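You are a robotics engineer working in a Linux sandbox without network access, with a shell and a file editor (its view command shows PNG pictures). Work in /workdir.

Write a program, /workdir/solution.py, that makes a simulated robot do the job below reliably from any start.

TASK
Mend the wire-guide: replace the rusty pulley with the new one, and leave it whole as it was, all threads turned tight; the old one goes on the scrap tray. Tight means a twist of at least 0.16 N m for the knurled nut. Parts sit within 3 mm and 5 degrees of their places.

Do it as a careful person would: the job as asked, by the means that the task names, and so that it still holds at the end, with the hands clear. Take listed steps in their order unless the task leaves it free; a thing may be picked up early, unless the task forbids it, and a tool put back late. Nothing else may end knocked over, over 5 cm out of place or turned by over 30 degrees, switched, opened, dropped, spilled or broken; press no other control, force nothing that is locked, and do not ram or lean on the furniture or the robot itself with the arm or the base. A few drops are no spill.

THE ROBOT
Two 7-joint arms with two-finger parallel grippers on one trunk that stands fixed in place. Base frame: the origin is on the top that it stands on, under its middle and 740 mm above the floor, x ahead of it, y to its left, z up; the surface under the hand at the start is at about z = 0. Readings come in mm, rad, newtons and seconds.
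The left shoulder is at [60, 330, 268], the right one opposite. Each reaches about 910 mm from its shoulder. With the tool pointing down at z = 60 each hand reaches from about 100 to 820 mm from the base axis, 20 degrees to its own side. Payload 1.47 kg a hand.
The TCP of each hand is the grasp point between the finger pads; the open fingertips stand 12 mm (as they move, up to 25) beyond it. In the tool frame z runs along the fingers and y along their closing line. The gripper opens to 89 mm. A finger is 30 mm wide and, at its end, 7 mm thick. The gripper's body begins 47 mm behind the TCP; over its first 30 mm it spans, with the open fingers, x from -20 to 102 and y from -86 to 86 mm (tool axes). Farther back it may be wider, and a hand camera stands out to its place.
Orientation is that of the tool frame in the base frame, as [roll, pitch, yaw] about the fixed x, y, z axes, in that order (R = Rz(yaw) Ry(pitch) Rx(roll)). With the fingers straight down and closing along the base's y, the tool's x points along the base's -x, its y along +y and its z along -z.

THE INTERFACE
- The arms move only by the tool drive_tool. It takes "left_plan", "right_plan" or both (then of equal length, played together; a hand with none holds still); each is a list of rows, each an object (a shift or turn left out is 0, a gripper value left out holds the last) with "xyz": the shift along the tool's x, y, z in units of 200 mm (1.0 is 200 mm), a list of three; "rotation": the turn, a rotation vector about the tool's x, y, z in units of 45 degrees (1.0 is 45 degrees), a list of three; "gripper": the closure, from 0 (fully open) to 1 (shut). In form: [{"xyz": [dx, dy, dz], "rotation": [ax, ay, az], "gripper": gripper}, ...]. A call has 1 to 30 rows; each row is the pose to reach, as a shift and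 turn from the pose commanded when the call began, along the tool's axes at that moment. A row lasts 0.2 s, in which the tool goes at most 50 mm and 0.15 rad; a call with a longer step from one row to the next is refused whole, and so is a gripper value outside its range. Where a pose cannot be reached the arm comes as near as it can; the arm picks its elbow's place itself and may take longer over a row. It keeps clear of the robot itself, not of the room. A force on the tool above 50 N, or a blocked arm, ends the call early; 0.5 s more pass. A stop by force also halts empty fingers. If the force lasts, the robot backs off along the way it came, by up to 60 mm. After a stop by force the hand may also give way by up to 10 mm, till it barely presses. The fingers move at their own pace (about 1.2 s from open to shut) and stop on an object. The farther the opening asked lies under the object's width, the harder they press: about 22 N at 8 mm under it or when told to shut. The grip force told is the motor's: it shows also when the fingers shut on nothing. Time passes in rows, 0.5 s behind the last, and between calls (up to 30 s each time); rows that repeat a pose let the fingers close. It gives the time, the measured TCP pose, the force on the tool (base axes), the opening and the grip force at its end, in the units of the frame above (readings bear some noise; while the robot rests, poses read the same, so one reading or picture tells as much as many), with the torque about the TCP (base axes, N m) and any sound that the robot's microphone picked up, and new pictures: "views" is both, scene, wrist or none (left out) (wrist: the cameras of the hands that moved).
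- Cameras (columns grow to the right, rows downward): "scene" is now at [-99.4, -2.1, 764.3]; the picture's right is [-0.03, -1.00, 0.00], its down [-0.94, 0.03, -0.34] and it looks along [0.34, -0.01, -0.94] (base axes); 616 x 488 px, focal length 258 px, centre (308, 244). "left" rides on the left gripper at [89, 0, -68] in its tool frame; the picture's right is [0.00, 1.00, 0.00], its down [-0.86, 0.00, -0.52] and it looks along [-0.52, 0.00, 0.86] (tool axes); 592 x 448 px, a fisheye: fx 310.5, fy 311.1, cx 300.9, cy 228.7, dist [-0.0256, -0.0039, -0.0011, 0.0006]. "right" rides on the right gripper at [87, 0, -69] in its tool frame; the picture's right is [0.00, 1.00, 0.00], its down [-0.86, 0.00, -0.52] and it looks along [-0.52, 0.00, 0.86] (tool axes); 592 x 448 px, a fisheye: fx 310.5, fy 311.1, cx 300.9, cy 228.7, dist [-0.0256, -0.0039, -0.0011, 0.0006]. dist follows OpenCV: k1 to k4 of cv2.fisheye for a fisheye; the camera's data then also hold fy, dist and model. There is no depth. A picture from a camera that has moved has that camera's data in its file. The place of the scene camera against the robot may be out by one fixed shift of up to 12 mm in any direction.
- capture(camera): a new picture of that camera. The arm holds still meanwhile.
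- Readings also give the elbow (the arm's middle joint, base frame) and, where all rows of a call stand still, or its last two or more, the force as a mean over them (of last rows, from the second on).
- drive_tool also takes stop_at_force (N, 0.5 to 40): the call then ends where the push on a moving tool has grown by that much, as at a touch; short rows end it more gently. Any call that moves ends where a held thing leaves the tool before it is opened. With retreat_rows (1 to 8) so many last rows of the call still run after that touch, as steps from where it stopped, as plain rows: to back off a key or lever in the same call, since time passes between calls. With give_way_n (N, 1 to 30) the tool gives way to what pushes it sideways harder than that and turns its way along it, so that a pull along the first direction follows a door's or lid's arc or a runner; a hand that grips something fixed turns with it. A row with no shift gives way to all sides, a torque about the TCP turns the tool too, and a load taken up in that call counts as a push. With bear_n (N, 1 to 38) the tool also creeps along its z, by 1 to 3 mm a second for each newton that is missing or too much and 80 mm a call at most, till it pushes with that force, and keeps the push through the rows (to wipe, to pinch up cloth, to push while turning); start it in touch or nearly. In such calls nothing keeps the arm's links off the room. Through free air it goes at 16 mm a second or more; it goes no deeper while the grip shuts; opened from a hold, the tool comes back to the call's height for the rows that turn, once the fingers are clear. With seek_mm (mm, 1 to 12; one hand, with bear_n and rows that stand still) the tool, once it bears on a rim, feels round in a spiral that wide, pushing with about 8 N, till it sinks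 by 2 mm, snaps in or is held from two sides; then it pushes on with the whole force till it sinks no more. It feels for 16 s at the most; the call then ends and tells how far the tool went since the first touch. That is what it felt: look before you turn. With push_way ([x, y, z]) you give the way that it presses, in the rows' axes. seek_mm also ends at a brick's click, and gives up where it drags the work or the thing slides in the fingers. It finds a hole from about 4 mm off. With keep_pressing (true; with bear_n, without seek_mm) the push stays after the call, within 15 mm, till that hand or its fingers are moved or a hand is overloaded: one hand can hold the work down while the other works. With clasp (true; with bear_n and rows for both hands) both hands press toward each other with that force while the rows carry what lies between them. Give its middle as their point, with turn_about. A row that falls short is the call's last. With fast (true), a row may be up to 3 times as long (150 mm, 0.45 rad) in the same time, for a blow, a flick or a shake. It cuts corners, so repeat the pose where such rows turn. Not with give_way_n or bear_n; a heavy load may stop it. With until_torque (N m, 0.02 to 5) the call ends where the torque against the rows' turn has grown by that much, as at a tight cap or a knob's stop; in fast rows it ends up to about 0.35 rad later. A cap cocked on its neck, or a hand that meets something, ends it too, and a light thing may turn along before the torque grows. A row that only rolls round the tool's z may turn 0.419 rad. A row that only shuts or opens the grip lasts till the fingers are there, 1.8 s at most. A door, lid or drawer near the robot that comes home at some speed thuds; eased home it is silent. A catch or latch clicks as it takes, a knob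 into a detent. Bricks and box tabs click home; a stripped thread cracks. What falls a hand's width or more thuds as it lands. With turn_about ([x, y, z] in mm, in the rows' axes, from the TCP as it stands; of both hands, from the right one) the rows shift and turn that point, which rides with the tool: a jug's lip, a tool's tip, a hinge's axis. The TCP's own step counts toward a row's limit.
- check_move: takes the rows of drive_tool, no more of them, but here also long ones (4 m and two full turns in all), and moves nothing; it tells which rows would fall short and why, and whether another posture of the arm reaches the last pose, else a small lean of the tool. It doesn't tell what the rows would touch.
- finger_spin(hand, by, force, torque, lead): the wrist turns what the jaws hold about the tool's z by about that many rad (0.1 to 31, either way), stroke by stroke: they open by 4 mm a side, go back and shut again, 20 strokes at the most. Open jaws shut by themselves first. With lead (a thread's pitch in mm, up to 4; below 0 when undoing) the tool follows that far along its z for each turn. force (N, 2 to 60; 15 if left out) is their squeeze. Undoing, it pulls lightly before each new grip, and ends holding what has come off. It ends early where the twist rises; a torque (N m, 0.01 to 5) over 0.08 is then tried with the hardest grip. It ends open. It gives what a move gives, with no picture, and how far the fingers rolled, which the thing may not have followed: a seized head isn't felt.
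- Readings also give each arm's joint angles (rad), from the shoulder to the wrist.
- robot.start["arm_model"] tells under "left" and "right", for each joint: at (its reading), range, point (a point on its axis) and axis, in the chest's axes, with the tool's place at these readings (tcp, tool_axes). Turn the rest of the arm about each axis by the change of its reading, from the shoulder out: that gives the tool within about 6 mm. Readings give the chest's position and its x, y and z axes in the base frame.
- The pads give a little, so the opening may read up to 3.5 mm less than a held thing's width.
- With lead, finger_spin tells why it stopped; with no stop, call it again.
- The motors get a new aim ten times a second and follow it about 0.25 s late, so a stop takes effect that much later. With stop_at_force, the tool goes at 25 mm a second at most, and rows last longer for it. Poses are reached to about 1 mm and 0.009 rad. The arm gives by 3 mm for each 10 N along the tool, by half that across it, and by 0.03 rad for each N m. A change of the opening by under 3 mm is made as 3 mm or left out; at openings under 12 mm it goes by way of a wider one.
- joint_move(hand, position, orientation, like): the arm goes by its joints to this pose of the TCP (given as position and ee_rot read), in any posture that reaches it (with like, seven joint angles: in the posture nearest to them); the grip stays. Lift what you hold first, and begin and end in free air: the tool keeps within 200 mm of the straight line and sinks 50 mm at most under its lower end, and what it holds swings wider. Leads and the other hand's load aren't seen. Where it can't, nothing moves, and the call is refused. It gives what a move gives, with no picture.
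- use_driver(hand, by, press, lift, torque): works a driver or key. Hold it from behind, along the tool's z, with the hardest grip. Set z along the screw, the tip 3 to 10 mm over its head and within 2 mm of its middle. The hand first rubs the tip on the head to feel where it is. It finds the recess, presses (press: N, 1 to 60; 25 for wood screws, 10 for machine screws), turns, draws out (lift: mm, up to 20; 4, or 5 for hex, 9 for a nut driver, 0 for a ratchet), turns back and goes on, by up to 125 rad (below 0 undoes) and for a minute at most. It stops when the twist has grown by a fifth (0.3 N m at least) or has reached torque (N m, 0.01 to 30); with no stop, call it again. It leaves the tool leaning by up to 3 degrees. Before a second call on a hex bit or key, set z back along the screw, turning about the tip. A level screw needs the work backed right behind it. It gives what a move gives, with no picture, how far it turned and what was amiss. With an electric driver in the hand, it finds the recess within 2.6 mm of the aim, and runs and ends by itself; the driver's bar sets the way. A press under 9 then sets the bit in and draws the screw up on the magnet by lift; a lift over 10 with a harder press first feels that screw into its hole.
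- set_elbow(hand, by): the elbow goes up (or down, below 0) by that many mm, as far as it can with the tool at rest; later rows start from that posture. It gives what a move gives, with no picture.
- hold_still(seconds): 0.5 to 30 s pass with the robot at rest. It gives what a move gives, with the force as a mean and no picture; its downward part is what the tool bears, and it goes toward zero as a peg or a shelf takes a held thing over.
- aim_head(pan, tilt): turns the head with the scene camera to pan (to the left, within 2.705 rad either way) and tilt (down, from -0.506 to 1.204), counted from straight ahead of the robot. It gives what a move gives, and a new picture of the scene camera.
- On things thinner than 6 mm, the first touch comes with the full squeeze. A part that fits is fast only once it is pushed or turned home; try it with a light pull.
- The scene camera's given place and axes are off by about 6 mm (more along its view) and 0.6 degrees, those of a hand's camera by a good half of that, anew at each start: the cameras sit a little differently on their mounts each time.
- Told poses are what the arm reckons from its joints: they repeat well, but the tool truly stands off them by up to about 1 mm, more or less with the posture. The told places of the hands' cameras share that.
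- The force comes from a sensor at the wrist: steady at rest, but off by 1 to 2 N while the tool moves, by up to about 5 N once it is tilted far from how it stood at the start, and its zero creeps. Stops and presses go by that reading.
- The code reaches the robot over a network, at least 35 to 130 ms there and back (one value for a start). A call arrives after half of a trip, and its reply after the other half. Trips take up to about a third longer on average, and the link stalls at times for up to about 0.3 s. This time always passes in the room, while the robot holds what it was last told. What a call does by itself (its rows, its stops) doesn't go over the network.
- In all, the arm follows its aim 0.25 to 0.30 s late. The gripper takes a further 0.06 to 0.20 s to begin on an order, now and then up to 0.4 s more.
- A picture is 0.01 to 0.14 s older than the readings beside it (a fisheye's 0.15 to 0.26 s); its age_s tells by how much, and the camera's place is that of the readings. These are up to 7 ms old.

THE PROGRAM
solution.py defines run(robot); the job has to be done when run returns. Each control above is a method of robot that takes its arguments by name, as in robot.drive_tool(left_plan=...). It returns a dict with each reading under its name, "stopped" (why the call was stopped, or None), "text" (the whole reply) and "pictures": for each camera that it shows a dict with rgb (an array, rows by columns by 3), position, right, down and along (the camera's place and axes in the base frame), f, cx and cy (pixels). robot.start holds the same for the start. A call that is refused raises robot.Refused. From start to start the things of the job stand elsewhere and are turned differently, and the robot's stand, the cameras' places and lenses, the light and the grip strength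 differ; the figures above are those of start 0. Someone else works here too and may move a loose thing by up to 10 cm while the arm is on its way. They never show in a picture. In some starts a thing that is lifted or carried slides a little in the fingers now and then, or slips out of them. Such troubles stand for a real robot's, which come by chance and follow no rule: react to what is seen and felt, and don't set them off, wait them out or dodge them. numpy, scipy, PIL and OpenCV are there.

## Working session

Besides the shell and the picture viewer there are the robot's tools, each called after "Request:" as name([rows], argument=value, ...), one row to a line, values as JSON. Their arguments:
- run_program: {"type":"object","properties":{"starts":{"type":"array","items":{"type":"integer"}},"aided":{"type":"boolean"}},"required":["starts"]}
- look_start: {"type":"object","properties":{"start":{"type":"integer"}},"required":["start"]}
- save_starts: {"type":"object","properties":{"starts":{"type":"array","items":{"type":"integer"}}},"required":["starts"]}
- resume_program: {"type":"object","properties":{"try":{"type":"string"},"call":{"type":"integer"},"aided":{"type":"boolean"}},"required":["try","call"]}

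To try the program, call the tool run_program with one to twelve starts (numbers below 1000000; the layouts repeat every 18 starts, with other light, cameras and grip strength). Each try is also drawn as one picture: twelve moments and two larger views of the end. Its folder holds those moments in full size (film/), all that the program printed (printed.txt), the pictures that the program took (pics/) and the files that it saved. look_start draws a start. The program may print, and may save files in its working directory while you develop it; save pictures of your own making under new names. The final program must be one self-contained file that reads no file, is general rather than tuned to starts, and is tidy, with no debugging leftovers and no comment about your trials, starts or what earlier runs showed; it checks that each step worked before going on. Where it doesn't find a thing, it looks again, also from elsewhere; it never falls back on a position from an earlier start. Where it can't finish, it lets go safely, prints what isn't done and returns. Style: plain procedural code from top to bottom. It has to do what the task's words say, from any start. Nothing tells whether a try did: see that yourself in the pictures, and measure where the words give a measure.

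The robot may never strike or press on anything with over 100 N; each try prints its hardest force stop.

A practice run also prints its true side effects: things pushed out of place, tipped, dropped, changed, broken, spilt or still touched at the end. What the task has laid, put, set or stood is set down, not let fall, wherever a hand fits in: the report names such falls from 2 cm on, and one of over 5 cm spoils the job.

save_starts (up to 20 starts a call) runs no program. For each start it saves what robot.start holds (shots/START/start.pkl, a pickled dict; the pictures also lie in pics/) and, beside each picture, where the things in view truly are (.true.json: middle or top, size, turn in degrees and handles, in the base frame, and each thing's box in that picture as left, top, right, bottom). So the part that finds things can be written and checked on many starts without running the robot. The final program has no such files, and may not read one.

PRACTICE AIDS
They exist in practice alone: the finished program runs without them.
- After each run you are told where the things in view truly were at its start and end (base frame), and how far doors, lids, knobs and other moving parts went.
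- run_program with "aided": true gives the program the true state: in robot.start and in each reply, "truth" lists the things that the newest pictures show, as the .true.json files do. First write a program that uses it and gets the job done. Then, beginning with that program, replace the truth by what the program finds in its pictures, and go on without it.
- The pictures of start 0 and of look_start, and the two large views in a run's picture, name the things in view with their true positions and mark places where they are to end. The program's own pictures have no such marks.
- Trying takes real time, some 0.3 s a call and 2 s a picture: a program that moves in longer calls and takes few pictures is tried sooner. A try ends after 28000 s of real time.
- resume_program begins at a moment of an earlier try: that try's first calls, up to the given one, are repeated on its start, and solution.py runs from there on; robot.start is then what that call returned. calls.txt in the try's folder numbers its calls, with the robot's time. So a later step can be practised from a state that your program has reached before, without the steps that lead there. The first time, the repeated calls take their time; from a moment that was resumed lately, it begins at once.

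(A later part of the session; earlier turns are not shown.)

```bash
cd /workdir && cat dev/p2_motion.py
```

```text
# ---------------------------------------------------------------- what is in the way

def gap(a, b):
    return np.linalg.norm(np.asarray(a)[..., :2] - np.asarray(b)[..., :2], axis=-1)


def box(pose, back, front, half_width):
    """The map cells in a rectangle that lies along the yaw of an (x, y, yaw)."""
    along, across = np.moveaxis(turned(MAP - pose[:2], -pose[2]), -1, 0)
    return (back < along) & (along < front) & (abs(across) < half_width)


def grown(layer, by):
    size = 2 * int(by / MAP_CELL) + 1
    kernel = cv2.getStructuringElement(cv2.MORPH_ELLIPSE, (size, size))
    return cv2.dilate(layer.astype(np.float32), kernel)


def map_values(layer, points):
    cells = np.round((np.asarray(points)[..., :2] - MAP[0, 0]) / MAP_CELL).astype(int)
    cells = np.clip(cells, 0, np.array(MAP.shape[1::-1]) - 1)
    return layer[..., cells[..., 1], cells[..., 0]]


def robot_heights():
    """The heights of the mast and of the arms' columns on the map."""
    mast, feet = gap(MAP, (0, 0)), np.minimum(gap(MAP, FOOT['left']), gap(MAP, FOOT['right']))
    return np.max([(mast < 55) * 65, box((0, 0, 0), -95, 52, 37) * 180, (mast < 40) * 900,
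                   (feet < 66) * 20, (feet < 56) * 340], 0)


def floor_heights():
    """The heights of the level surfaces on which a part can lie."""
    guide, half = state['guide'], TRAY['half_width']
    return np.max([box(guide, -26, 152, 50) * 8, box(guide, -48, 130, 37) * GUIDE_TOP,
                   box(state['tray'], -half, half, TRAY['half_length']) * TRAY['floor']], 0)


def room_heights(without=None):
    """The heights of the known things on the map, but for the part that is to be handled."""
    guide, tray, leaflet = state['guide'], state['tray'], state['leaflet']
    a, b = TRAY['half_width'], TRAY['half_length']
    walls = box(tray, -a - 2, a + 2, b + 2) & ~box(tray, 8 - a, a - 8, b - 8)
    knob, axle, pin, clamp = (box(guide, -61, -40, 12), box(guide, -10, 10, 10),
                              box(guide, 43, 61, 9), box(guide, 88, 120, 16))
    layers = [floor_heights(), walls * TRAY['rim'], knob * 55, axle * 97, pin * 86, clamp * 72]
    for part, place in state['at'].items():
        if part != without:
            half = max(PARTS[part]['profile'])[0] + 2
            shape = box(place, -40, 40, half) if part == 'bridge' else gap(MAP, place) < half
            layers.append(shape * (middle_of(part, place)[2] + extent(part, part_axes(place)[2])))
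    if leaflet is not None:
        stand = box(leaflet, 0, LEAFLET['depth'] + 15, LEAFLET['half_width'] + 20)
        layers.append(stand * np.interp((MAP - leaflet[:2]) @ heading(leaflet[2]),
                                        (4, LEAFLET['run'] - 20), (0, LEAFLET['height'] + 10)))
    return np.max(layers, 0)


def tool_axes(poses):
    yaw, lean = np.asarray(poses).T[3:]
    angles = np.stack([np.full_like(yaw, np.pi), -lean, yaw], -1)
    return Rotation.from_euler('xyz', angles).as_matrix()


def finger_length(opening):
    """How far the fingertips stand beyond the TCP."""
    return np.sqrt(55 ** 2 - (35.5 - (FULL_OPENING - opening) / 2) ** 2) - 30


def finger_depth(opening, lean):
    """How far the lowest corner of the fingers lies under the TCP."""
    return finger_length(opening) * np.cos(lean) + 14 * abs(np.sin(lean))


def hand_shape(opening):
    """Points on the fingers, the gripper's body, the camera and the wrist, in tool axes."""
    points = [(x, side * (opening / 2 + out), finger_length(opening) - back)
              for out, back in ((0, 0), (7, 0), (13, 23), (19, 46), (34, 61), (42, 75))
              for x in (-14, 0, 14) for side in (-1, 1)]
    points += [(x, y, -47) for x in np.linspace(-20, 102, 9) for y in (-30, -15, 0, 15, 30)]
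    points += [(112, y, z) for y in (-30, 0, 30) for z in (-70, -100)]
    points += [(*(45 * heading(angle)), z) for angle in np.arange(12) * np.pi / 6
               for z in (-80, -140, -200, -260)]
    return np.array(points)


def arm_posture(hand, poses):
    """For each pose: the arm's bearing, the place of its wrist, and that from the shoulder."""
    axes = tool_axes(poses)
    flange = poses[..., :3] - 247 * axes[..., 2]
    outward = at_height(flange[..., :2] - FOOT[hand], 0)
    bearing = np.arctan2(outward[..., 1], outward[..., 0])
    outward -= (outward * axes[..., 2]).sum(-1, keepdims=True) * axes[..., 2]
    wrist = flange - 76 * outward / np.linalg.norm(outward, axis=-1, keepdims=True)
    return bearing, wrist, np.linalg.norm(wrist - at_height(FOOT[hand], 268), axis=-1)


def in_reach(hand, poses):
    bearing, wrist, stretch = arm_posture(hand, poses)
    return ((abs(wrap(poses[:, 3] - bearing)) < 2.4) & (abs(bearing) < 2.7)
            & (stretch > 165) & (stretch < 630) & (gap(wrist, FOOT[hand]) > 130))


def overlaps(hand, poses, shape, heights):
    """For each pose, how far points of the hand and the forearm's end lie under the heights."""
    points = poses[:, None, :3] + shape @ tool_axes(poses).transpose(0, 2, 1)
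    joint = arm_posture(hand, poses)[1][:, None] + at_height(circle(50)[::40, :2], -55)
    points = np.concatenate([points, joint], 1)
    return map_values(heights, points) - points[..., 2]


def pose_costs(hand, poses, opening, without=None):
    """How awkward each pose is; infinite where the hand does not fit or the arm does not reach."""
    solid = np.maximum(room_heights(without), state['robot'])
    layers = np.array([solid, grown(solid, 6), grown(np.maximum(solid, state['clutter']), 15)])
    hits, close, near = (overlaps(hand, poses, hand_shape(opening), layers) > 0).sum(-1)
    bearing, _, stretch = arm_posture(hand, poses)
    cost = (0.4 * wrap(poses[:, 3] - bearing) ** 2 + 8 * abs(poses[:, 4]) + 4 * (poses[:, 4] != 0)
            + np.maximum(210 - stretch, 0) / 25 + 2 * np.sqrt(close) + np.sqrt(near)
            + np.maximum(200 - gap(poses, FOOT[OTHER[hand]]), 0) / 5)
    return np.where(in_reach(hand, poses) & (hits == 0), cost, np.inf)


def choices_from(hand, poses, opening, extra, without=None):
    """The (cost, hand, pose, opening) of those poses that fit."""
    costs = pose_costs(hand, poses, opening, without) + extra
    return [(cost, hand, pose, opening) for cost, pose in zip(costs, poses) if cost < np.inf]


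def spaced(way, step=40., turn=0.13):
    """Poses along a way, from after its start to its end, at most a step and a turn apart."""
    changes = np.diff(way, axis=0)
    rows = np.r_[0, np.cumsum(np.maximum(np.linalg.norm(changes[:, :3], axis=1) / step,
                                         np.linalg.norm(changes[:, 3:], axis=1) / turn) + 1e-9)]
    marks = np.linspace(0, rows[-1], int(rows[-1]) + 2)[1:]
    return np.transpose([np.interp(marks, rows, column) for column in np.transpose(way)])


def arc(hand, start, end, power):
    """A way round the arm's foot; the higher the power, the longer it keeps near the foot."""
    offsets = np.array([start[:2], end[:2]]) - FOOT[hand]
    radii = np.linalg.norm(offsets, axis=1)
    if radii[0] > radii[1]:
        return arc(hand, end, start, power)[::-1]
    outward = np.linspace(0, 1, 121) ** power
    bearings = np.linspace(*np.arctan2(offsets[:, 1], offsets[:, 0]), 121)
    way = np.linspace(start, end, 121)
    way[:, :2] = FOOT[hand] + (np.interp(outward, (0, 1), radii) * heading(bearings)).T
    way[:, 4] = np.interp(outward, (0, 1), (start[4], end[4]))
    return way


def unwound(hand, pose):
    """The pose with its yaw counted from the arm's bearing, as the wrist joint counts it."""
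    bearing = arm_posture(hand, pose)[0]
    return np.r_[pose[:3], bearing + wrap(pose[3] - bearing), pose[4]]


def ways(hand, start, goal):
    """Ways across the bench, each with a least height: first the plain ones, then detours."""
    for least in (0, 170, 270, HIGH):
        yield np.linspace(start, goal, 121), least
        yield arc(hand, start, goal, 1), least
        yield arc(hand, start, goal, 5), least
    random = np.random.default_rng(0)
    for spread in np.linspace(0.3, 1, 150):
        via = start + random.uniform() * (goal - start)
        via += spread * random.normal(0, (130, 130, 0, 0.8, 0.3))
        yield np.vstack([np.linspace(start, via, 80), np.linspace(via, goal, 80)]), 0


def routes(hand, goal, opening):
    """Clear routes to a pose. They keep low, so that a part which slips does not fall far."""
    start, goal = aimed(hand), unwound(hand, goal)
    heights = grown(np.maximum(room_heights(), state['clutter']), 12) + 10
    heights = np.maximum(heights, state['robot']).clip(30)
    shape = hand_shape(opening)
    if state['held']:
        load = rectangle(38 if state['held'] == 'bridge' else 21, 21)[::12, :2]
        shape = np.vstack([shape, at_height(load + state['grip']['middle'][:2], 30)])
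    for way, least in ways(hand, start, goal):
        needed = np.maximum(way[:, 2] + overlaps(hand, way, shape, heights).max(1), least)
        needed[[0, -1]] = np.maximum(needed[[0, -1]], (start[2], goal[2]))
        steps = np.linalg.norm(np.diff(way, axis=0) * (1, 1, 0, 120, 120), axis=1)
        gone = np.r_[0, np.cumsum(steps)]
        way[:, 2] = (needed - 1.5 * np.maximum(abs(gone[:, None] - gone) - 15, 0)).max(1)
        if needed.max() < HIGH + 15 and in_reach(hand, way[8:]).all():
            legs = ([start, way[0]], way, [way[-1], goal])
            yield np.vstack([spaced(leg, 30.) for leg in legs])


# ---------------------------------------------------------------- moving

def reading(hand, name):
    return np.array(state['reply'][f'{hand}_{name}'])


def measured(hand):
    _, pitch, yaw = reading(hand, 'ee_rot')
    return unwound(hand, np.r_[reading(hand, 'position'), yaw, -pitch])


def aimed(hand):
    """The pose last commanded, from which the rows of the next call count."""
    position, axes = state['aim'][hand]
    _, pitch, yaw = Rotation.from_matrix(axes).as_euler('xyz')
    return unwound(hand, np.r_[position, yaw, -pitch])


def aim_as_measured(hand):
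    axes = Rotation.from_euler('xyz', reading(hand, 'ee_rot')).as_matrix()
    state['aim'][hand] = (reading(hand, 'position'), axes)


def rows_for(hand, poses):
    position, axes = state['aim'][hand]
    shifts = (poses[:, :3] - position) @ axes / 200
    turns = Rotation.from_matrix(axes.T @ tool_axes(poses)).as_rotvec() / (np.pi / 4)
    return [dict(xyz=shift, rotation=turn)
            for shift, turn in zip(shifts.round(7).tolist(), turns.round(7).tolist())]


def drive(robot, hand, poses, openings=None, **options):
    """Go through the poses; openings maps row numbers to jaw openings. Tells if it was stopped."""
    poses = np.array(poses)
    rows = rows_for(hand, poses)
    for number, opening in (openings or {}).items():
        rows[number]['gripper'] = float(np.clip(1 - opening / FULL_OPENING, 0, 1))
    state['reply'] = robot.drive_tool(**{f'{hand}_plan': rows}, **options)
    stopped = state['reply']['stopped']
    state['aim'][hand] = (poses[-1, :3], tool_axes(poses[-1]))
    touched = stopped and 'lies on the row' in stopped
    if touched:
        state['aim'][hand][0][2] = measured(hand)[2]
    give = 3 + 0.3 * np.linalg.norm(reading(hand, 'force'))
    if (stopped and not touched) or np.linalg.norm((measured(hand) - aimed(hand))[:3]) > give:
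        aim_as_measured(hand)
    check_grip(hand)
    return bool(stopped)


def check_grip(hand):
    part = state['held']
    if part and reading(hand, 'gripper_width') < state['grip']['width'] - 4.5:
        on_the_axle = PARTS[part]['seat'] + THREAD_LENGTH * (part == 'nut')
        state['at'][part] = np.r_[held_place(hand)[:3], on_the_axle, 0]
        state['held'] = None
        state['lost'].add(part)
        raise Trouble(f'the {part} slipped out of the fingers')


def set_jaws(robot, hand, opening):
    drive(robot, hand, [aimed(hand)], {0: opening})


def follow(robot, hand, poses, opening=None):
    """Go through poses in free air, setting the jaws in the first row if an opening is given."""
    for leg in np.array_split(poses, len(poses) // 23 + 1):
        stopped = drive(robot, hand, leg, opening and {0: opening})
        if stopped or np.linalg.norm((measured(hand) - leg[-1])[:3]) > 12:
            raise Trouble(f'the {hand} arm did not get where it was sent')


def feel_to(robot, hand, z, force, step=10.):
    """Go straight up or down to a height; tells whether a touch ended the move."""
    start = aimed(hand)
    step = max(step, abs(z - start[2]) / 29)
    return drive(robot, hand, spaced([start, start + (z - start[2]) * UP], step),
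                 stop_at_force=force)


def travel(robot, hand, goal, opening, then_down=0.):
    """Take a clear route to the goal, if the arm can also go on down from it. Tells if it went."""
    for _, poses in zip(range(24), routes(hand, goal, opening)):
        trial = np.vstack([poses[::-(len(poses) // 28 + 1)][::-1], poses[-1] - then_down * UP])
        verdict = robot.check_move(**{f'{hand}_plan': rows_for(hand, trial)})['text']
        if 'no clear posture' in verdict:
            break
        if 'short' not in verdict:
            follow(robot, hand, poses, None if state['held'] else opening)
            return True
    return False


def lookout(hand, swing):
    """The high pose from which a hand overlooks the bench; swing counts towards the other arm."""
    bearing = SIDE[hand] * swing
    return np.r_[FOOT[hand] + 360 * heading(bearing), HIGH, bearing, 0.26]


def move_by_joints(robot, hand, pose, joints):
    state['reply'] = robot.joint_move(hand=hand, position=pose[:3].tolist(),
                                      orientation=[np.pi, -pose[4], pose[3]], like=joints)
    aim_as_measured(hand)


def swing_to(robot, hand, swing):
    """Go from one high pose to a lookout, with the elbow up and the wrist unwound."""
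    now = SIDE[hand] * arm_posture(hand, measured(hand))[0]
    for angle in np.linspace(now, swing, int(abs(swing - now) / 1.45) + 2)[1:]:
        move_by_joints(robot, hand, lookout(hand, angle), [angle, -0.6, 0., 2.19, 0., 1.29, 0.])


def park(robot, hand):
    """Turn a raised arm outwards with its upper arm upright, which leaves the other most room."""
    swing_to(robot, hand, -1.4)
    bearing = SIDE[hand] * -1.9
    move_by_joints(robot, hand, np.r_[FOOT[hand] + 370 * heading(bearing), 400, bearing, -0.45],
                   [-1.9, 0.07, 0., 1.44, 0., 2.08, 0.])


def rise(robot, hand):
    """Bring a hand up from the bench to a lookout."""
    now = SIDE[hand] * arm_posture(hand, measured(hand))[0]
    opening = float(reading(hand, 'gripper_width'))
    for swing in (np.clip(now, -1.4, 0.9), 0.5, 0., -0.7):
        if travel(robot, hand, lookout(hand, swing), opening):
            return
    raise Trouble(f'the {hand} hand has no clear way up')


def withdraw(robot):
    """Park the arm that is over the bench; only one is there at a time."""
    if state['active']:
        rise(robot, state['active'])
        park(robot, state['active'])
        state['active'] = None


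def hover(robot, choices, height):
    """Go that high over the cheapest of the choices that works out; gives its hand and pose."""
    failed = {hand: [] for hand in SIDE}
    for _, hand, pose, opening in sorted(choices, key=lambda choice: choice[0]):
        if len(failed[hand]) > 20 or any(
                gap(other, pose) < 30 and abs(wrap(other[3] - pose[3])) < 0.4
                and other[4] == pose[4] for other in failed[hand]):
            continue
        if state['active'] != hand:
            withdraw(robot)
            state['active'] = hand
            swing_to(robot, hand, np.clip(SIDE[hand] * arm_posture(hand, pose)[0], -1.4, 0.9))
        if travel(robot, hand, pose + height * UP, opening, height):
            return hand, unwound(hand, pose)
        failed[hand].append(pose)
    return None, None


def look(robot, hand):
    if not state['held']:
        robot.hold_still(seconds=0.5)
    view = make_view(robot.capture(camera=hand)['pictures'][hand])
    return remounted(view, state['mount'].get(hand, np.zeros(6)))
```

```bash
cd /workdir && sed -n 1,420p dev/p3_job.py
```

```text
# ---------------------------------------------------------------- looking for the things

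def overlook(robot, swings):
    """Pictures of the whole bench, taken by each hand in turn from its lookouts."""
    withdraw(robot)
    views = []
    for hand in SIDE:
        for swing in swings:
            swing_to(robot, hand, swing)
            views.append(look(robot, hand))
        park(robot, hand)
    return views


def find_on_bench(views, part):
    """Score and place of the best match of a part that has bare bench round it."""
    best = (0., None)
    for view in views:
        ahead = view['position'] - view['axes'][:, 2] * view['position'][2] / view['axes'][2, 2]
        score, pose = find_part(view, part, ahead, PARTS[part]['height'], 400)
        ring = at_height(circle(50)[None, :, :2] + pose[:2], 0)
        score *= min(1., 3 * sample(view, view['wood'], ring).mean())
        if score > best[0]:
            best = (score, np.r_[pose, 0, 0])
    return best


def survey(robot):
    """Find the guide, the tray, the new pulley and the leaflet, and map the bare bench."""
    for hand in SIDE:
        aim_as_measured(hand)
        follow(robot, hand, spaced([aimed(hand), aimed(hand) + (HIGH - aimed(hand)[2]) * UP]))
    for hand in SIDE:
        swing_to(robot, hand, -1.4)
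    views = []
    for swings in ((-1.4, -0.1, 0.95), (-0.75, 0.45), (-0.4, 0.7)):
        views += overlook(robot, swings)
        score, leaflet = find_leaflet(views)
        state['leaflet'] = leaflet if score > 0.25 else None
        guide_score, guide = find_guide(views)
        tray_score, state['tray'] = find_tray(views, (250, 0), 650)
        pulley_score, pulley = find_on_bench(views, 'new pulley')
        if guide_score > 0.35 and tray_score > 0.45 and pulley_score > 0.45:
            break
    else:
        raise Trouble('the guide, the tray and the new pulley were not all found')
    state['guide'] = guide
    state['at'] = {part: axle_place(part) for part in PARTS}
    state['at']['bridge'][:2] += HOLE_OFFSET * heading(guide[2])
    state['at']['new pulley'] = pulley

    wood, green = [np.max([sample(view, view[colour], at_height(MAP, 0)) for view in views], 0)
                   for colour in ('wood', 'green')]
    state['bare'] = cv2.medianBlur(wood, 3) > 0.5
    known = grown(np.maximum(room_heights(), state['robot']), 24) > 0
    state['clutter'] = 60. * ((cv2.medianBlur(wood + green, 5) < 0.5) & ~known)
    state['worker'] = min(SIDE, key=lambda hand: (not 270 < gap(FOOT[hand], guide) < 620,
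                                                  gap(FOOT[hand], state['tray'])))


def axle_place(part):
    return np.r_[state['guide'], PARTS[part]['seat'], 0]


def on_axle(part):
    place = state['at'][part]
    return (place[3] >= PARTS[part]['seat']
            and gap(place, state['guide']) < 15 + HOLE_OFFSET * (part == 'bridge'))


def sight(view, part, reach):
    """Score and place of the best match near a part's last place, on whatever it can lie on."""
    last, size, floors = state['at'][part], PARTS[part], floor_heights()
    best = (0., last)
    for foot in dict.fromkeys((last[3], 0., GUIDE_TOP, size['seat'])):
        score, pose = find_part(view, part, last, foot + size['height'], reach)
        floor = float(map_values(floors, pose))
        if foot == last[3] and part not in state['lost'] and score > SEEN and gap(pose, last) < 3:
            return score, np.r_[pose, foot, 0]
        if 0 < abs(floor - foot) < 10:
            foot = floor
            score, pose = find_part(view, part, pose, foot + size['height'], 10)
        on_stack = foot >= size['seat'] and gap(pose, state['guide']) < 50
        if score > best[0] and (foot == floor or on_stack):
            best = (score, np.r_[pose, foot, 0])
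    return best


def note_sighting(part, score, place):
    """Take a match as the part's place if it is good enough; tells whether it was."""
    if score > SEEN:
        last = state['at'][part]
        place[2] = last[2] + wrap(2 * (place[2] - last[2])) / 2
        state['at'][part] = place
        state['lost'].discard(part)
    else:
        state['lost'].add(part)
    return score > SEEN


def locate(robot, hand, part):
    """Update a part's place from where the hand is; tells whether the part was seen."""
    view = look(robot, hand)
    return (note_sighting(part, *sight(view, part, 20))
            or note_sighting(part, *sight(view, part, 130)))


def view_over(robot, hands, place, twist, height):
    """A picture from that high over a place, the hand turned about so far from its arm's line."""
    poses = grasp_poses(place, NUT_WIDTH, YAWS, LEANS[:8]) + height * UP
    choices = []
    for hand in hands:
        off = abs(wrap(poses[:, 3] - arm_posture(hand, poses)[0]) - twist)
        choices += choices_from(hand, poses, 60, 5 * off + 8 * (hand != state['active']))
    hand, _ = hover(robot, choices, 0)
    return hand and look(robot, hand)


def search(robot, part):
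    """Find a part that has gone from its place: from above that, then over the whole bench."""
    last = np.r_[state['at'][part][:3], 0, 0]
    for twist in (0, -1.8, 1.8):
        view = view_over(robot, SIDE, last, twist, 170)
        if view and state['leaflet'] is not None:
            state['leaflet'] = refit_leaflet([view], state['leaflet'])
        if view and note_sighting(part, *sight(view, part, 200)):
            return
    if not note_sighting(part, *find_on_bench(overlook(robot, (-1.2, -0.1, 0.95)), part)):
        raise Trouble(f'the {part} is not to be seen')


def calibrate(robot, hand, part):
    """Find how a hand's camera sits on its mount, by viewing one part from several sides."""
    state['mount'].pop(hand, None)
    place = state['at'][part]
    top = place[3] + PARTS[part]['height']
    sightings, mount = [], np.zeros(6)

    def misses(guess):
        errors = [project(remounted(view, guess[:6]), np.r_[guess[6:], top]) - pixel
                  for view, pixel in sightings]
        return np.r_[np.ravel(errors) / 0.6, guess[:3] / 3.5, guess[3:6] / 0.006]

    for twist, height in ((0, 110), (-1.5, 50), (1.5, 50), (0, 50)):
        view = view_over(robot, [hand], place, twist, height)
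        if not view:
            continue
        if len(sightings) == 3 and on_axle(part):
            feel_to(robot, hand, aimed(hand)[2] - 40, 6)
            view = look(robot, hand)
        score, seen = find_part(remounted(view, mount), part, place, top, 20)
        if score > 0.3:
            sightings.append((view, project(remounted(view, mount), np.r_[seen[:2], top])))
            fit = least_squares(misses, np.r_[mount, place[:2]], x_scale='jac')
            mount, place[:2] = fit.x[:6], fit.x[6:]
    if len(sightings) < 3 or abs(fit.fun[:-6]).max() > 6:
        raise Trouble(f'the {hand} camera did not get views of the {part} that agree')
    state['mount'][hand] = mount


# ---------------------------------------------------------------- handling the parts

def has_direction(part, place):
    return part == 'bridge' or abs(np.sin(place[4])) > 0.5


def width_across(part, place, yaw):
    """The width of a part between the jaws of a hand that has that yaw."""
    line = np.r_[heading(yaw + np.pi / 2), 0] @ part_axes(place)
    return extent(part, line) + extent(part, -line)


def opening_for(width):
    return min(width + SLACK, FULL_OPENING)


def off_upright(part, axes):
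    """The angle by which a part with these axes is tipped; only the nut has a wrong way up."""
    level = np.clip(axes[..., 2, 2], -1, 1)
    return np.arccos(level if part == 'nut' else abs(level))


def grasp_poses(place, width, yaws, leans, ahead=0.):
    """Hand poses that have a place between the ends of the pads, so far towards the camera."""
    yaw, lean = [grid.ravel() for grid in np.meshgrid(yaws, leans)]
    z = place[3] + finger_depth(width, lean) + 1.2
    return np.c_[place[:2] - ((ahead + 8 * np.tan(lean)) * heading(yaw)).T, z, yaw, lean]


def grasp_choices(part, hands, wanted):
    """Ways to take a part.

    A grip costs extra if it is off centre, shallow, turned, or such that no lean of the hand
    brings the part upright. On the axle the fingers can reach down past the part.
    """
    place, choices = state['at'][part], []
    depths = {0: 0, 5: 6, -7: -8} if on_axle(part) and part != 'nut' else {0: 0, 5: 6}
    leaned = tool_axes(grasp_poses(place, 0, 0, LEANS))
    for turns in (YAWS[::12], YAWS[6::12]) if has_direction(part, place) else [YAWS]:
        width = width_across(part, place, place[2] + turns[0])
        length = width_across(part, place, place[2] + turns[0] + np.pi / 2)
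        variants = [(ahead, raised) for raised in depths
                    for ahead in (0, 10, -10, 25, -25) if abs(ahead) < max(11, length / 2)]
        poses = np.vstack([grasp_poses(place, width, place[2] + turns, LEANS[:10], ahead)
                           + raised * UP for ahead, raised in variants])
        extra = np.repeat([0.3 * abs(ahead) + depths[raised] for ahead, raised in variants],
                          len(poses) // len(variants))
        extra += 8 * np.maximum(extra, 0) * abs(poses[:, 4])
        in_hand = tool_axes(poses).transpose(0, 2, 1) @ part_axes(place)
        extra += 20 * off_upright(part, leaned[:, None] @ in_hand).min(0)
        if part == 'bridge':
            extra += 5 * ('bridge seat' in state) * (poses[:, 3] != place[2]) + 0.3 * width
        for hand in hands:
            choices += choices_from(hand, poses, opening_for(width),
                                    extra + 5 * (hand != wanted), part)
    return choices


def note_grip(hand, part, place):
    """Remember how the part, now at that place, sits in the jaws, which centre it."""
    pose = measured(hand)
    state['held'] = part
    state['grip'] = dict(middle=(middle_of(part, place) - pose[:3]) @ tool_axes(pose) * [1, 0, 1],
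                         axes=tool_axes(aimed(hand)).T @ part_axes(place),
                         width=reading(hand, 'gripper_width'))


def held_place(hand):
    """Where the held part is, taken as upright."""
    pose, grip = measured(hand), state['grip']
    x, y, z = pose[:3] + tool_axes(pose) @ grip['middle']
    axes = tool_axes(pose) @ grip['axes']
    return np.array([x, y, np.arctan2(axes[1, 0], axes[0, 0]),
                     z - extent(state['held'], -axes[2]), 0])


def carrying_poses(spots, foot, yaws, leans):
    """Hand poses that put the held part, or else the fingertips, at that height on the spots."""
    grip = state['grip']
    poses = grasp_poses(np.zeros(4), 0, yaws, leans)
    poses[:, :3] = -tool_axes(poses) @ grip['middle']
    poses[:, 2] += extent(state['held'], -(tool_axes(poses) @ grip['axes'])[:, 2])
    if foot < GUIDE_TOP:
        poses[:, 2] = np.maximum(poses[:, 2], finger_depth(grip['width'], poses[:, 4]) + 0.5)
    return np.vstack([poses + np.r_[spot[:2], foot, 0, 0] for spot in spots])


def carrying_choices(hand, poses, extra=0.):
    """Choices of poses for the loaded hand; it costs extra to turn it or to tip the part."""
    grip, now = state['grip'], aimed(hand)
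    bearing = arm_posture(hand, poses)[0]
    turn = abs(bearing + wrap(poses[:, 3] - bearing) - now[3])
    tipped = off_upright(state['held'], tool_axes(poses) @ grip['axes'])
    return choices_from(hand, poses, opening_for(grip['width']), extra + turn + 40 * tipped)


def reach_for(robot, part, wanted):
    """Put open jaws round a part, those of the wanted hand if they fit; gives the hand."""
    hands = SIDE
    for _ in range(7):
        if part in state['lost']:
            search(robot, part)
        last = state['at'][part].copy()
        choices = grasp_choices(part, [wanted] if on_axle(part) else hands, wanted)
        hand, pose = hover(robot, choices, 60)
        if not hand:
            state['lost'].add(part)
            raise Trouble(f'no hand can get at the {part}')
        seen = locate(robot, hand, part)
        place = state['at'][part]
        change = (place - last) * [1, 1, has_direction(part, last), 1, 10]
        hands = [hand] if seen and np.linalg.norm(change) < 20 else SIDE
        if hands == [hand] and hand not in state['mount'] and place[4] == 0:
            calibrate(robot, hand, part)
        elif seen and np.linalg.norm(change) < 4 and abs(change[2]) < 0.15:
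            goal = pose + [change[0], change[1], change[3], change[2], 0]
            follow(robot, hand, spaced([aimed(hand), goal + 32 * UP]))
            if feel_to(robot, hand, goal[2], 6) and measured(hand)[2] > goal[2] + 4:
                raise Trouble(f'something is in the way of the fingers at the {part}')
            return hand
    raise Trouble(f'the {part} is not seen in one place twice')


def pick(robot, part, wanted):
    """Take a part from wherever it is and lift it clear; gives the hand that has it."""
    if state['held'] == part:
        return state['active']
    hand = reach_for(robot, part, wanted)
    fitted, width = on_axle(part), width_across(part, state['at'][part], aimed(hand)[3])
    if part == 'nut' and fitted:
        unscrew(robot, hand)
    else:
        set_jaws(robot, hand, width - 15)
    if abs(reading(hand, 'gripper_width') - width) > 4:
        raise Trouble(f'the fingers missed the {part}')
    place = state['at'].pop(part)
    if part == 'bridge' and 'bridge seat' not in state:
        place[2] = aimed(hand)[3] + wrap(2 * (place[2] - aimed(hand)[3])) / 2
        state['guide'][2] += wrap(2 * (place[2] - state['guide'][2])) / 2
        place[:2] = state['guide'][:2] + HOLE_OFFSET * heading(state['guide'][2])
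        state['bridge seat'] = place
    note_grip(hand, part, place)
    lift = AXLE_TOP + 6 - place[3] if fitted else 12
    if feel_to(robot, hand, aimed(hand)[2] + lift, 20):
        raise Trouble(f'the {part} is caught')
    return hand


def release(robot, hand, foot):
    """Open the jaws round the part, which now stands at that height, and go up."""
    pose = aimed(hand)
    state['at'][state['held']] = np.r_[held_place(hand)[:3], foot, 0]
    state['held'] = None
    follow(robot, hand, [pose, *spaced([pose, pose + 55 * UP], 20)],
           opening_for(state['grip']['width']))


def set_down(robot, hand, goal, foot):
    """Lower the held part till it touches, and let go if that is at the right height."""
    follow(robot, hand, spaced([aimed(hand), goal + 35 * UP]))
    if not feel_to(robot, hand, goal[2] + 5, 4):
        feel_to(robot, hand, goal[2] - 8, 3, 1.5)
    if -6 < measured(hand)[2] - goal[2] < 15:
        release(robot, hand, foot)
        return True
    feel_to(robot, hand, goal[2] + 45, 20)
    return False


def free_spots(hands):
    """The handiest spots of bare bench within reach of these hands, as rows of (x, y, cost)."""
    free = state['bare'] & (np.maximum(room_heights(), state['robot']) == 0)
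    room = cv2.distanceTransform(free.astype(np.uint8), cv2.DIST_L2, 5) * MAP_CELL
    cost = gap(MAP, state['guide']) - 4 * np.minimum(room, 75) - 2 * np.minimum(MAP[..., 0], 170)
    if 'new pulley' in state['at'] and not on_axle('new pulley'):
        cost -= 2 * np.minimum(gap(MAP, state['at']['new pulley']), 140)
    cost[room < 45] = np.inf
    for hand in hands:
        cost[abs(gap(MAP, FOOT[hand]) - 450) > 195] = np.inf
    cells = np.c_[MAP[cost < np.inf], cost[cost < np.inf] / 15]
    spots = []
    while len(cells) and len(spots) < 80:
        spots.append(cells[cells[:, 2].argmin()])
        cells = cells[gap(cells, spots[-1]) > 40]
    return np.array(spots)


def aside_choices(hand, taker):
    """Ways to put the held part on the bench where the taker's hand gets at it from above."""
    spots, grip = free_spots({hand, taker}), state['grip']
    if not len(spots):
        return []
    turn = held_place(hand)[2] - measured(hand)[3]
    grasps = np.vstack([grasp_poses(np.r_[spot, 0], 30, YAWS + turn, 0) for spot in spots])
    later = pose_costs(taker, grasps, 50).reshape(len(spots), 1, len(YAWS))
    if state['held'] != 'bridge':
        later = later.min(-1, keepdims=True)
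    tipped = off_upright(state['held'], tool_axes(carrying_poses(spots[:1], 0, 0, LEANS))
                         @ grip['axes'])
    leans = LEANS[np.argsort(tipped)[:4]]
    extra = np.broadcast_to(later + spots[:, 2, None, None], (len(spots), len(leans), len(YAWS)))
    return carrying_choices(hand, carrying_poses(spots, 0, YAWS, leans), extra.ravel())


def lay_aside(robot, hand, taker):
    """Put the held part on the bench, as upright as the hand's lean allows."""
    part = state['held']
    for _ in range(3):
        _, goal = hover(robot, aside_choices(hand, taker), 35)
        if goal is None:
            break
        if set_down(robot, hand, goal, 0):
            locate(robot, hand, part)
            return
        state['bare'] &= gap(MAP, goal) > 30
    raise Trouble(f'there is no free place for the {part}')


def sits_well(robot, hand):
    """Allow for a slide of the held part down the fingers; tells whether it still sits squarely."""
    part, place, view = state['held'], held_place(hand), look(robot, hand)
    top = place[3] + PARTS[part]['height']
    score, slide = max((match_part(view, part, place, top - slide, 1.2, 0.3, place[2:3])[0], slide)
                       for slide in np.arange(-2, 14))
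    state['grip']['middle'][2] += slide * (slide > 1)
    return score > SEEN


def bring_to_axle(robot, part):
    """Leave the working hand upright over the axle with the part; gives the pose that seats it."""
    worker = state['worker']
    seat = state['bridge seat'] if part == 'bridge' else axle_place(part)
    for _ in range(8):
        hand = pick(robot, part, worker)
        along, _, down = np.diag(state['grip']['axes'])
        if hand == worker and down < -0.998 and (part != 'bridge' or along > 0.99):
            poses = carrying_poses([seat], seat[3], seat[2] if part == 'bridge' else YAWS, 0)
            _, goal = hover(robot, carrying_choices(hand, poses + 8 * UP), AXLE_TOP + 9 - seat[3])
            if goal is None:
                raise Trouble(f'there is no clear way to the axle for the {part}')
            if sits_well(robot, hand):
                return carrying_poses([seat], seat[3], goal[3], 0)[0]
        lay_aside(robot, hand, worker)
    raise Trouble(f'the {part} does not sit well in the fingers')


def slide_on(robot, hand, goal, short):
    """Lower the held part over the axle, feeling for its hole, till it is that near its seat."""
    part = state['held']
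    tip = goal[2] + AXLE_TOP - PARTS[part]['seat']
    above = np.r_[goal[:2], tip + 4, goal[3:]]
    follow(robot, hand, spaced([aimed(hand), above], 8))
    if feel_to(robot, hand, tip - 5, 4, 1.5) and measured(hand)[2] > tip - 2.5:
        drive(robot, hand, [aimed(hand)] * 3, bear_n=8, seek_mm=4)
        if measured(hand)[2] > tip - 2.5:
            raise Trouble(f'the hole of the {part} does not find the axle')
    for force in (5, 8, 11, 14, 14):
        ease = np.clip(0.15 * reading(hand, 'force')[:2], -1, 1)
        drive(robot, hand, [aimed(hand) + np.r_[ease, 0, 0, 0]])
```

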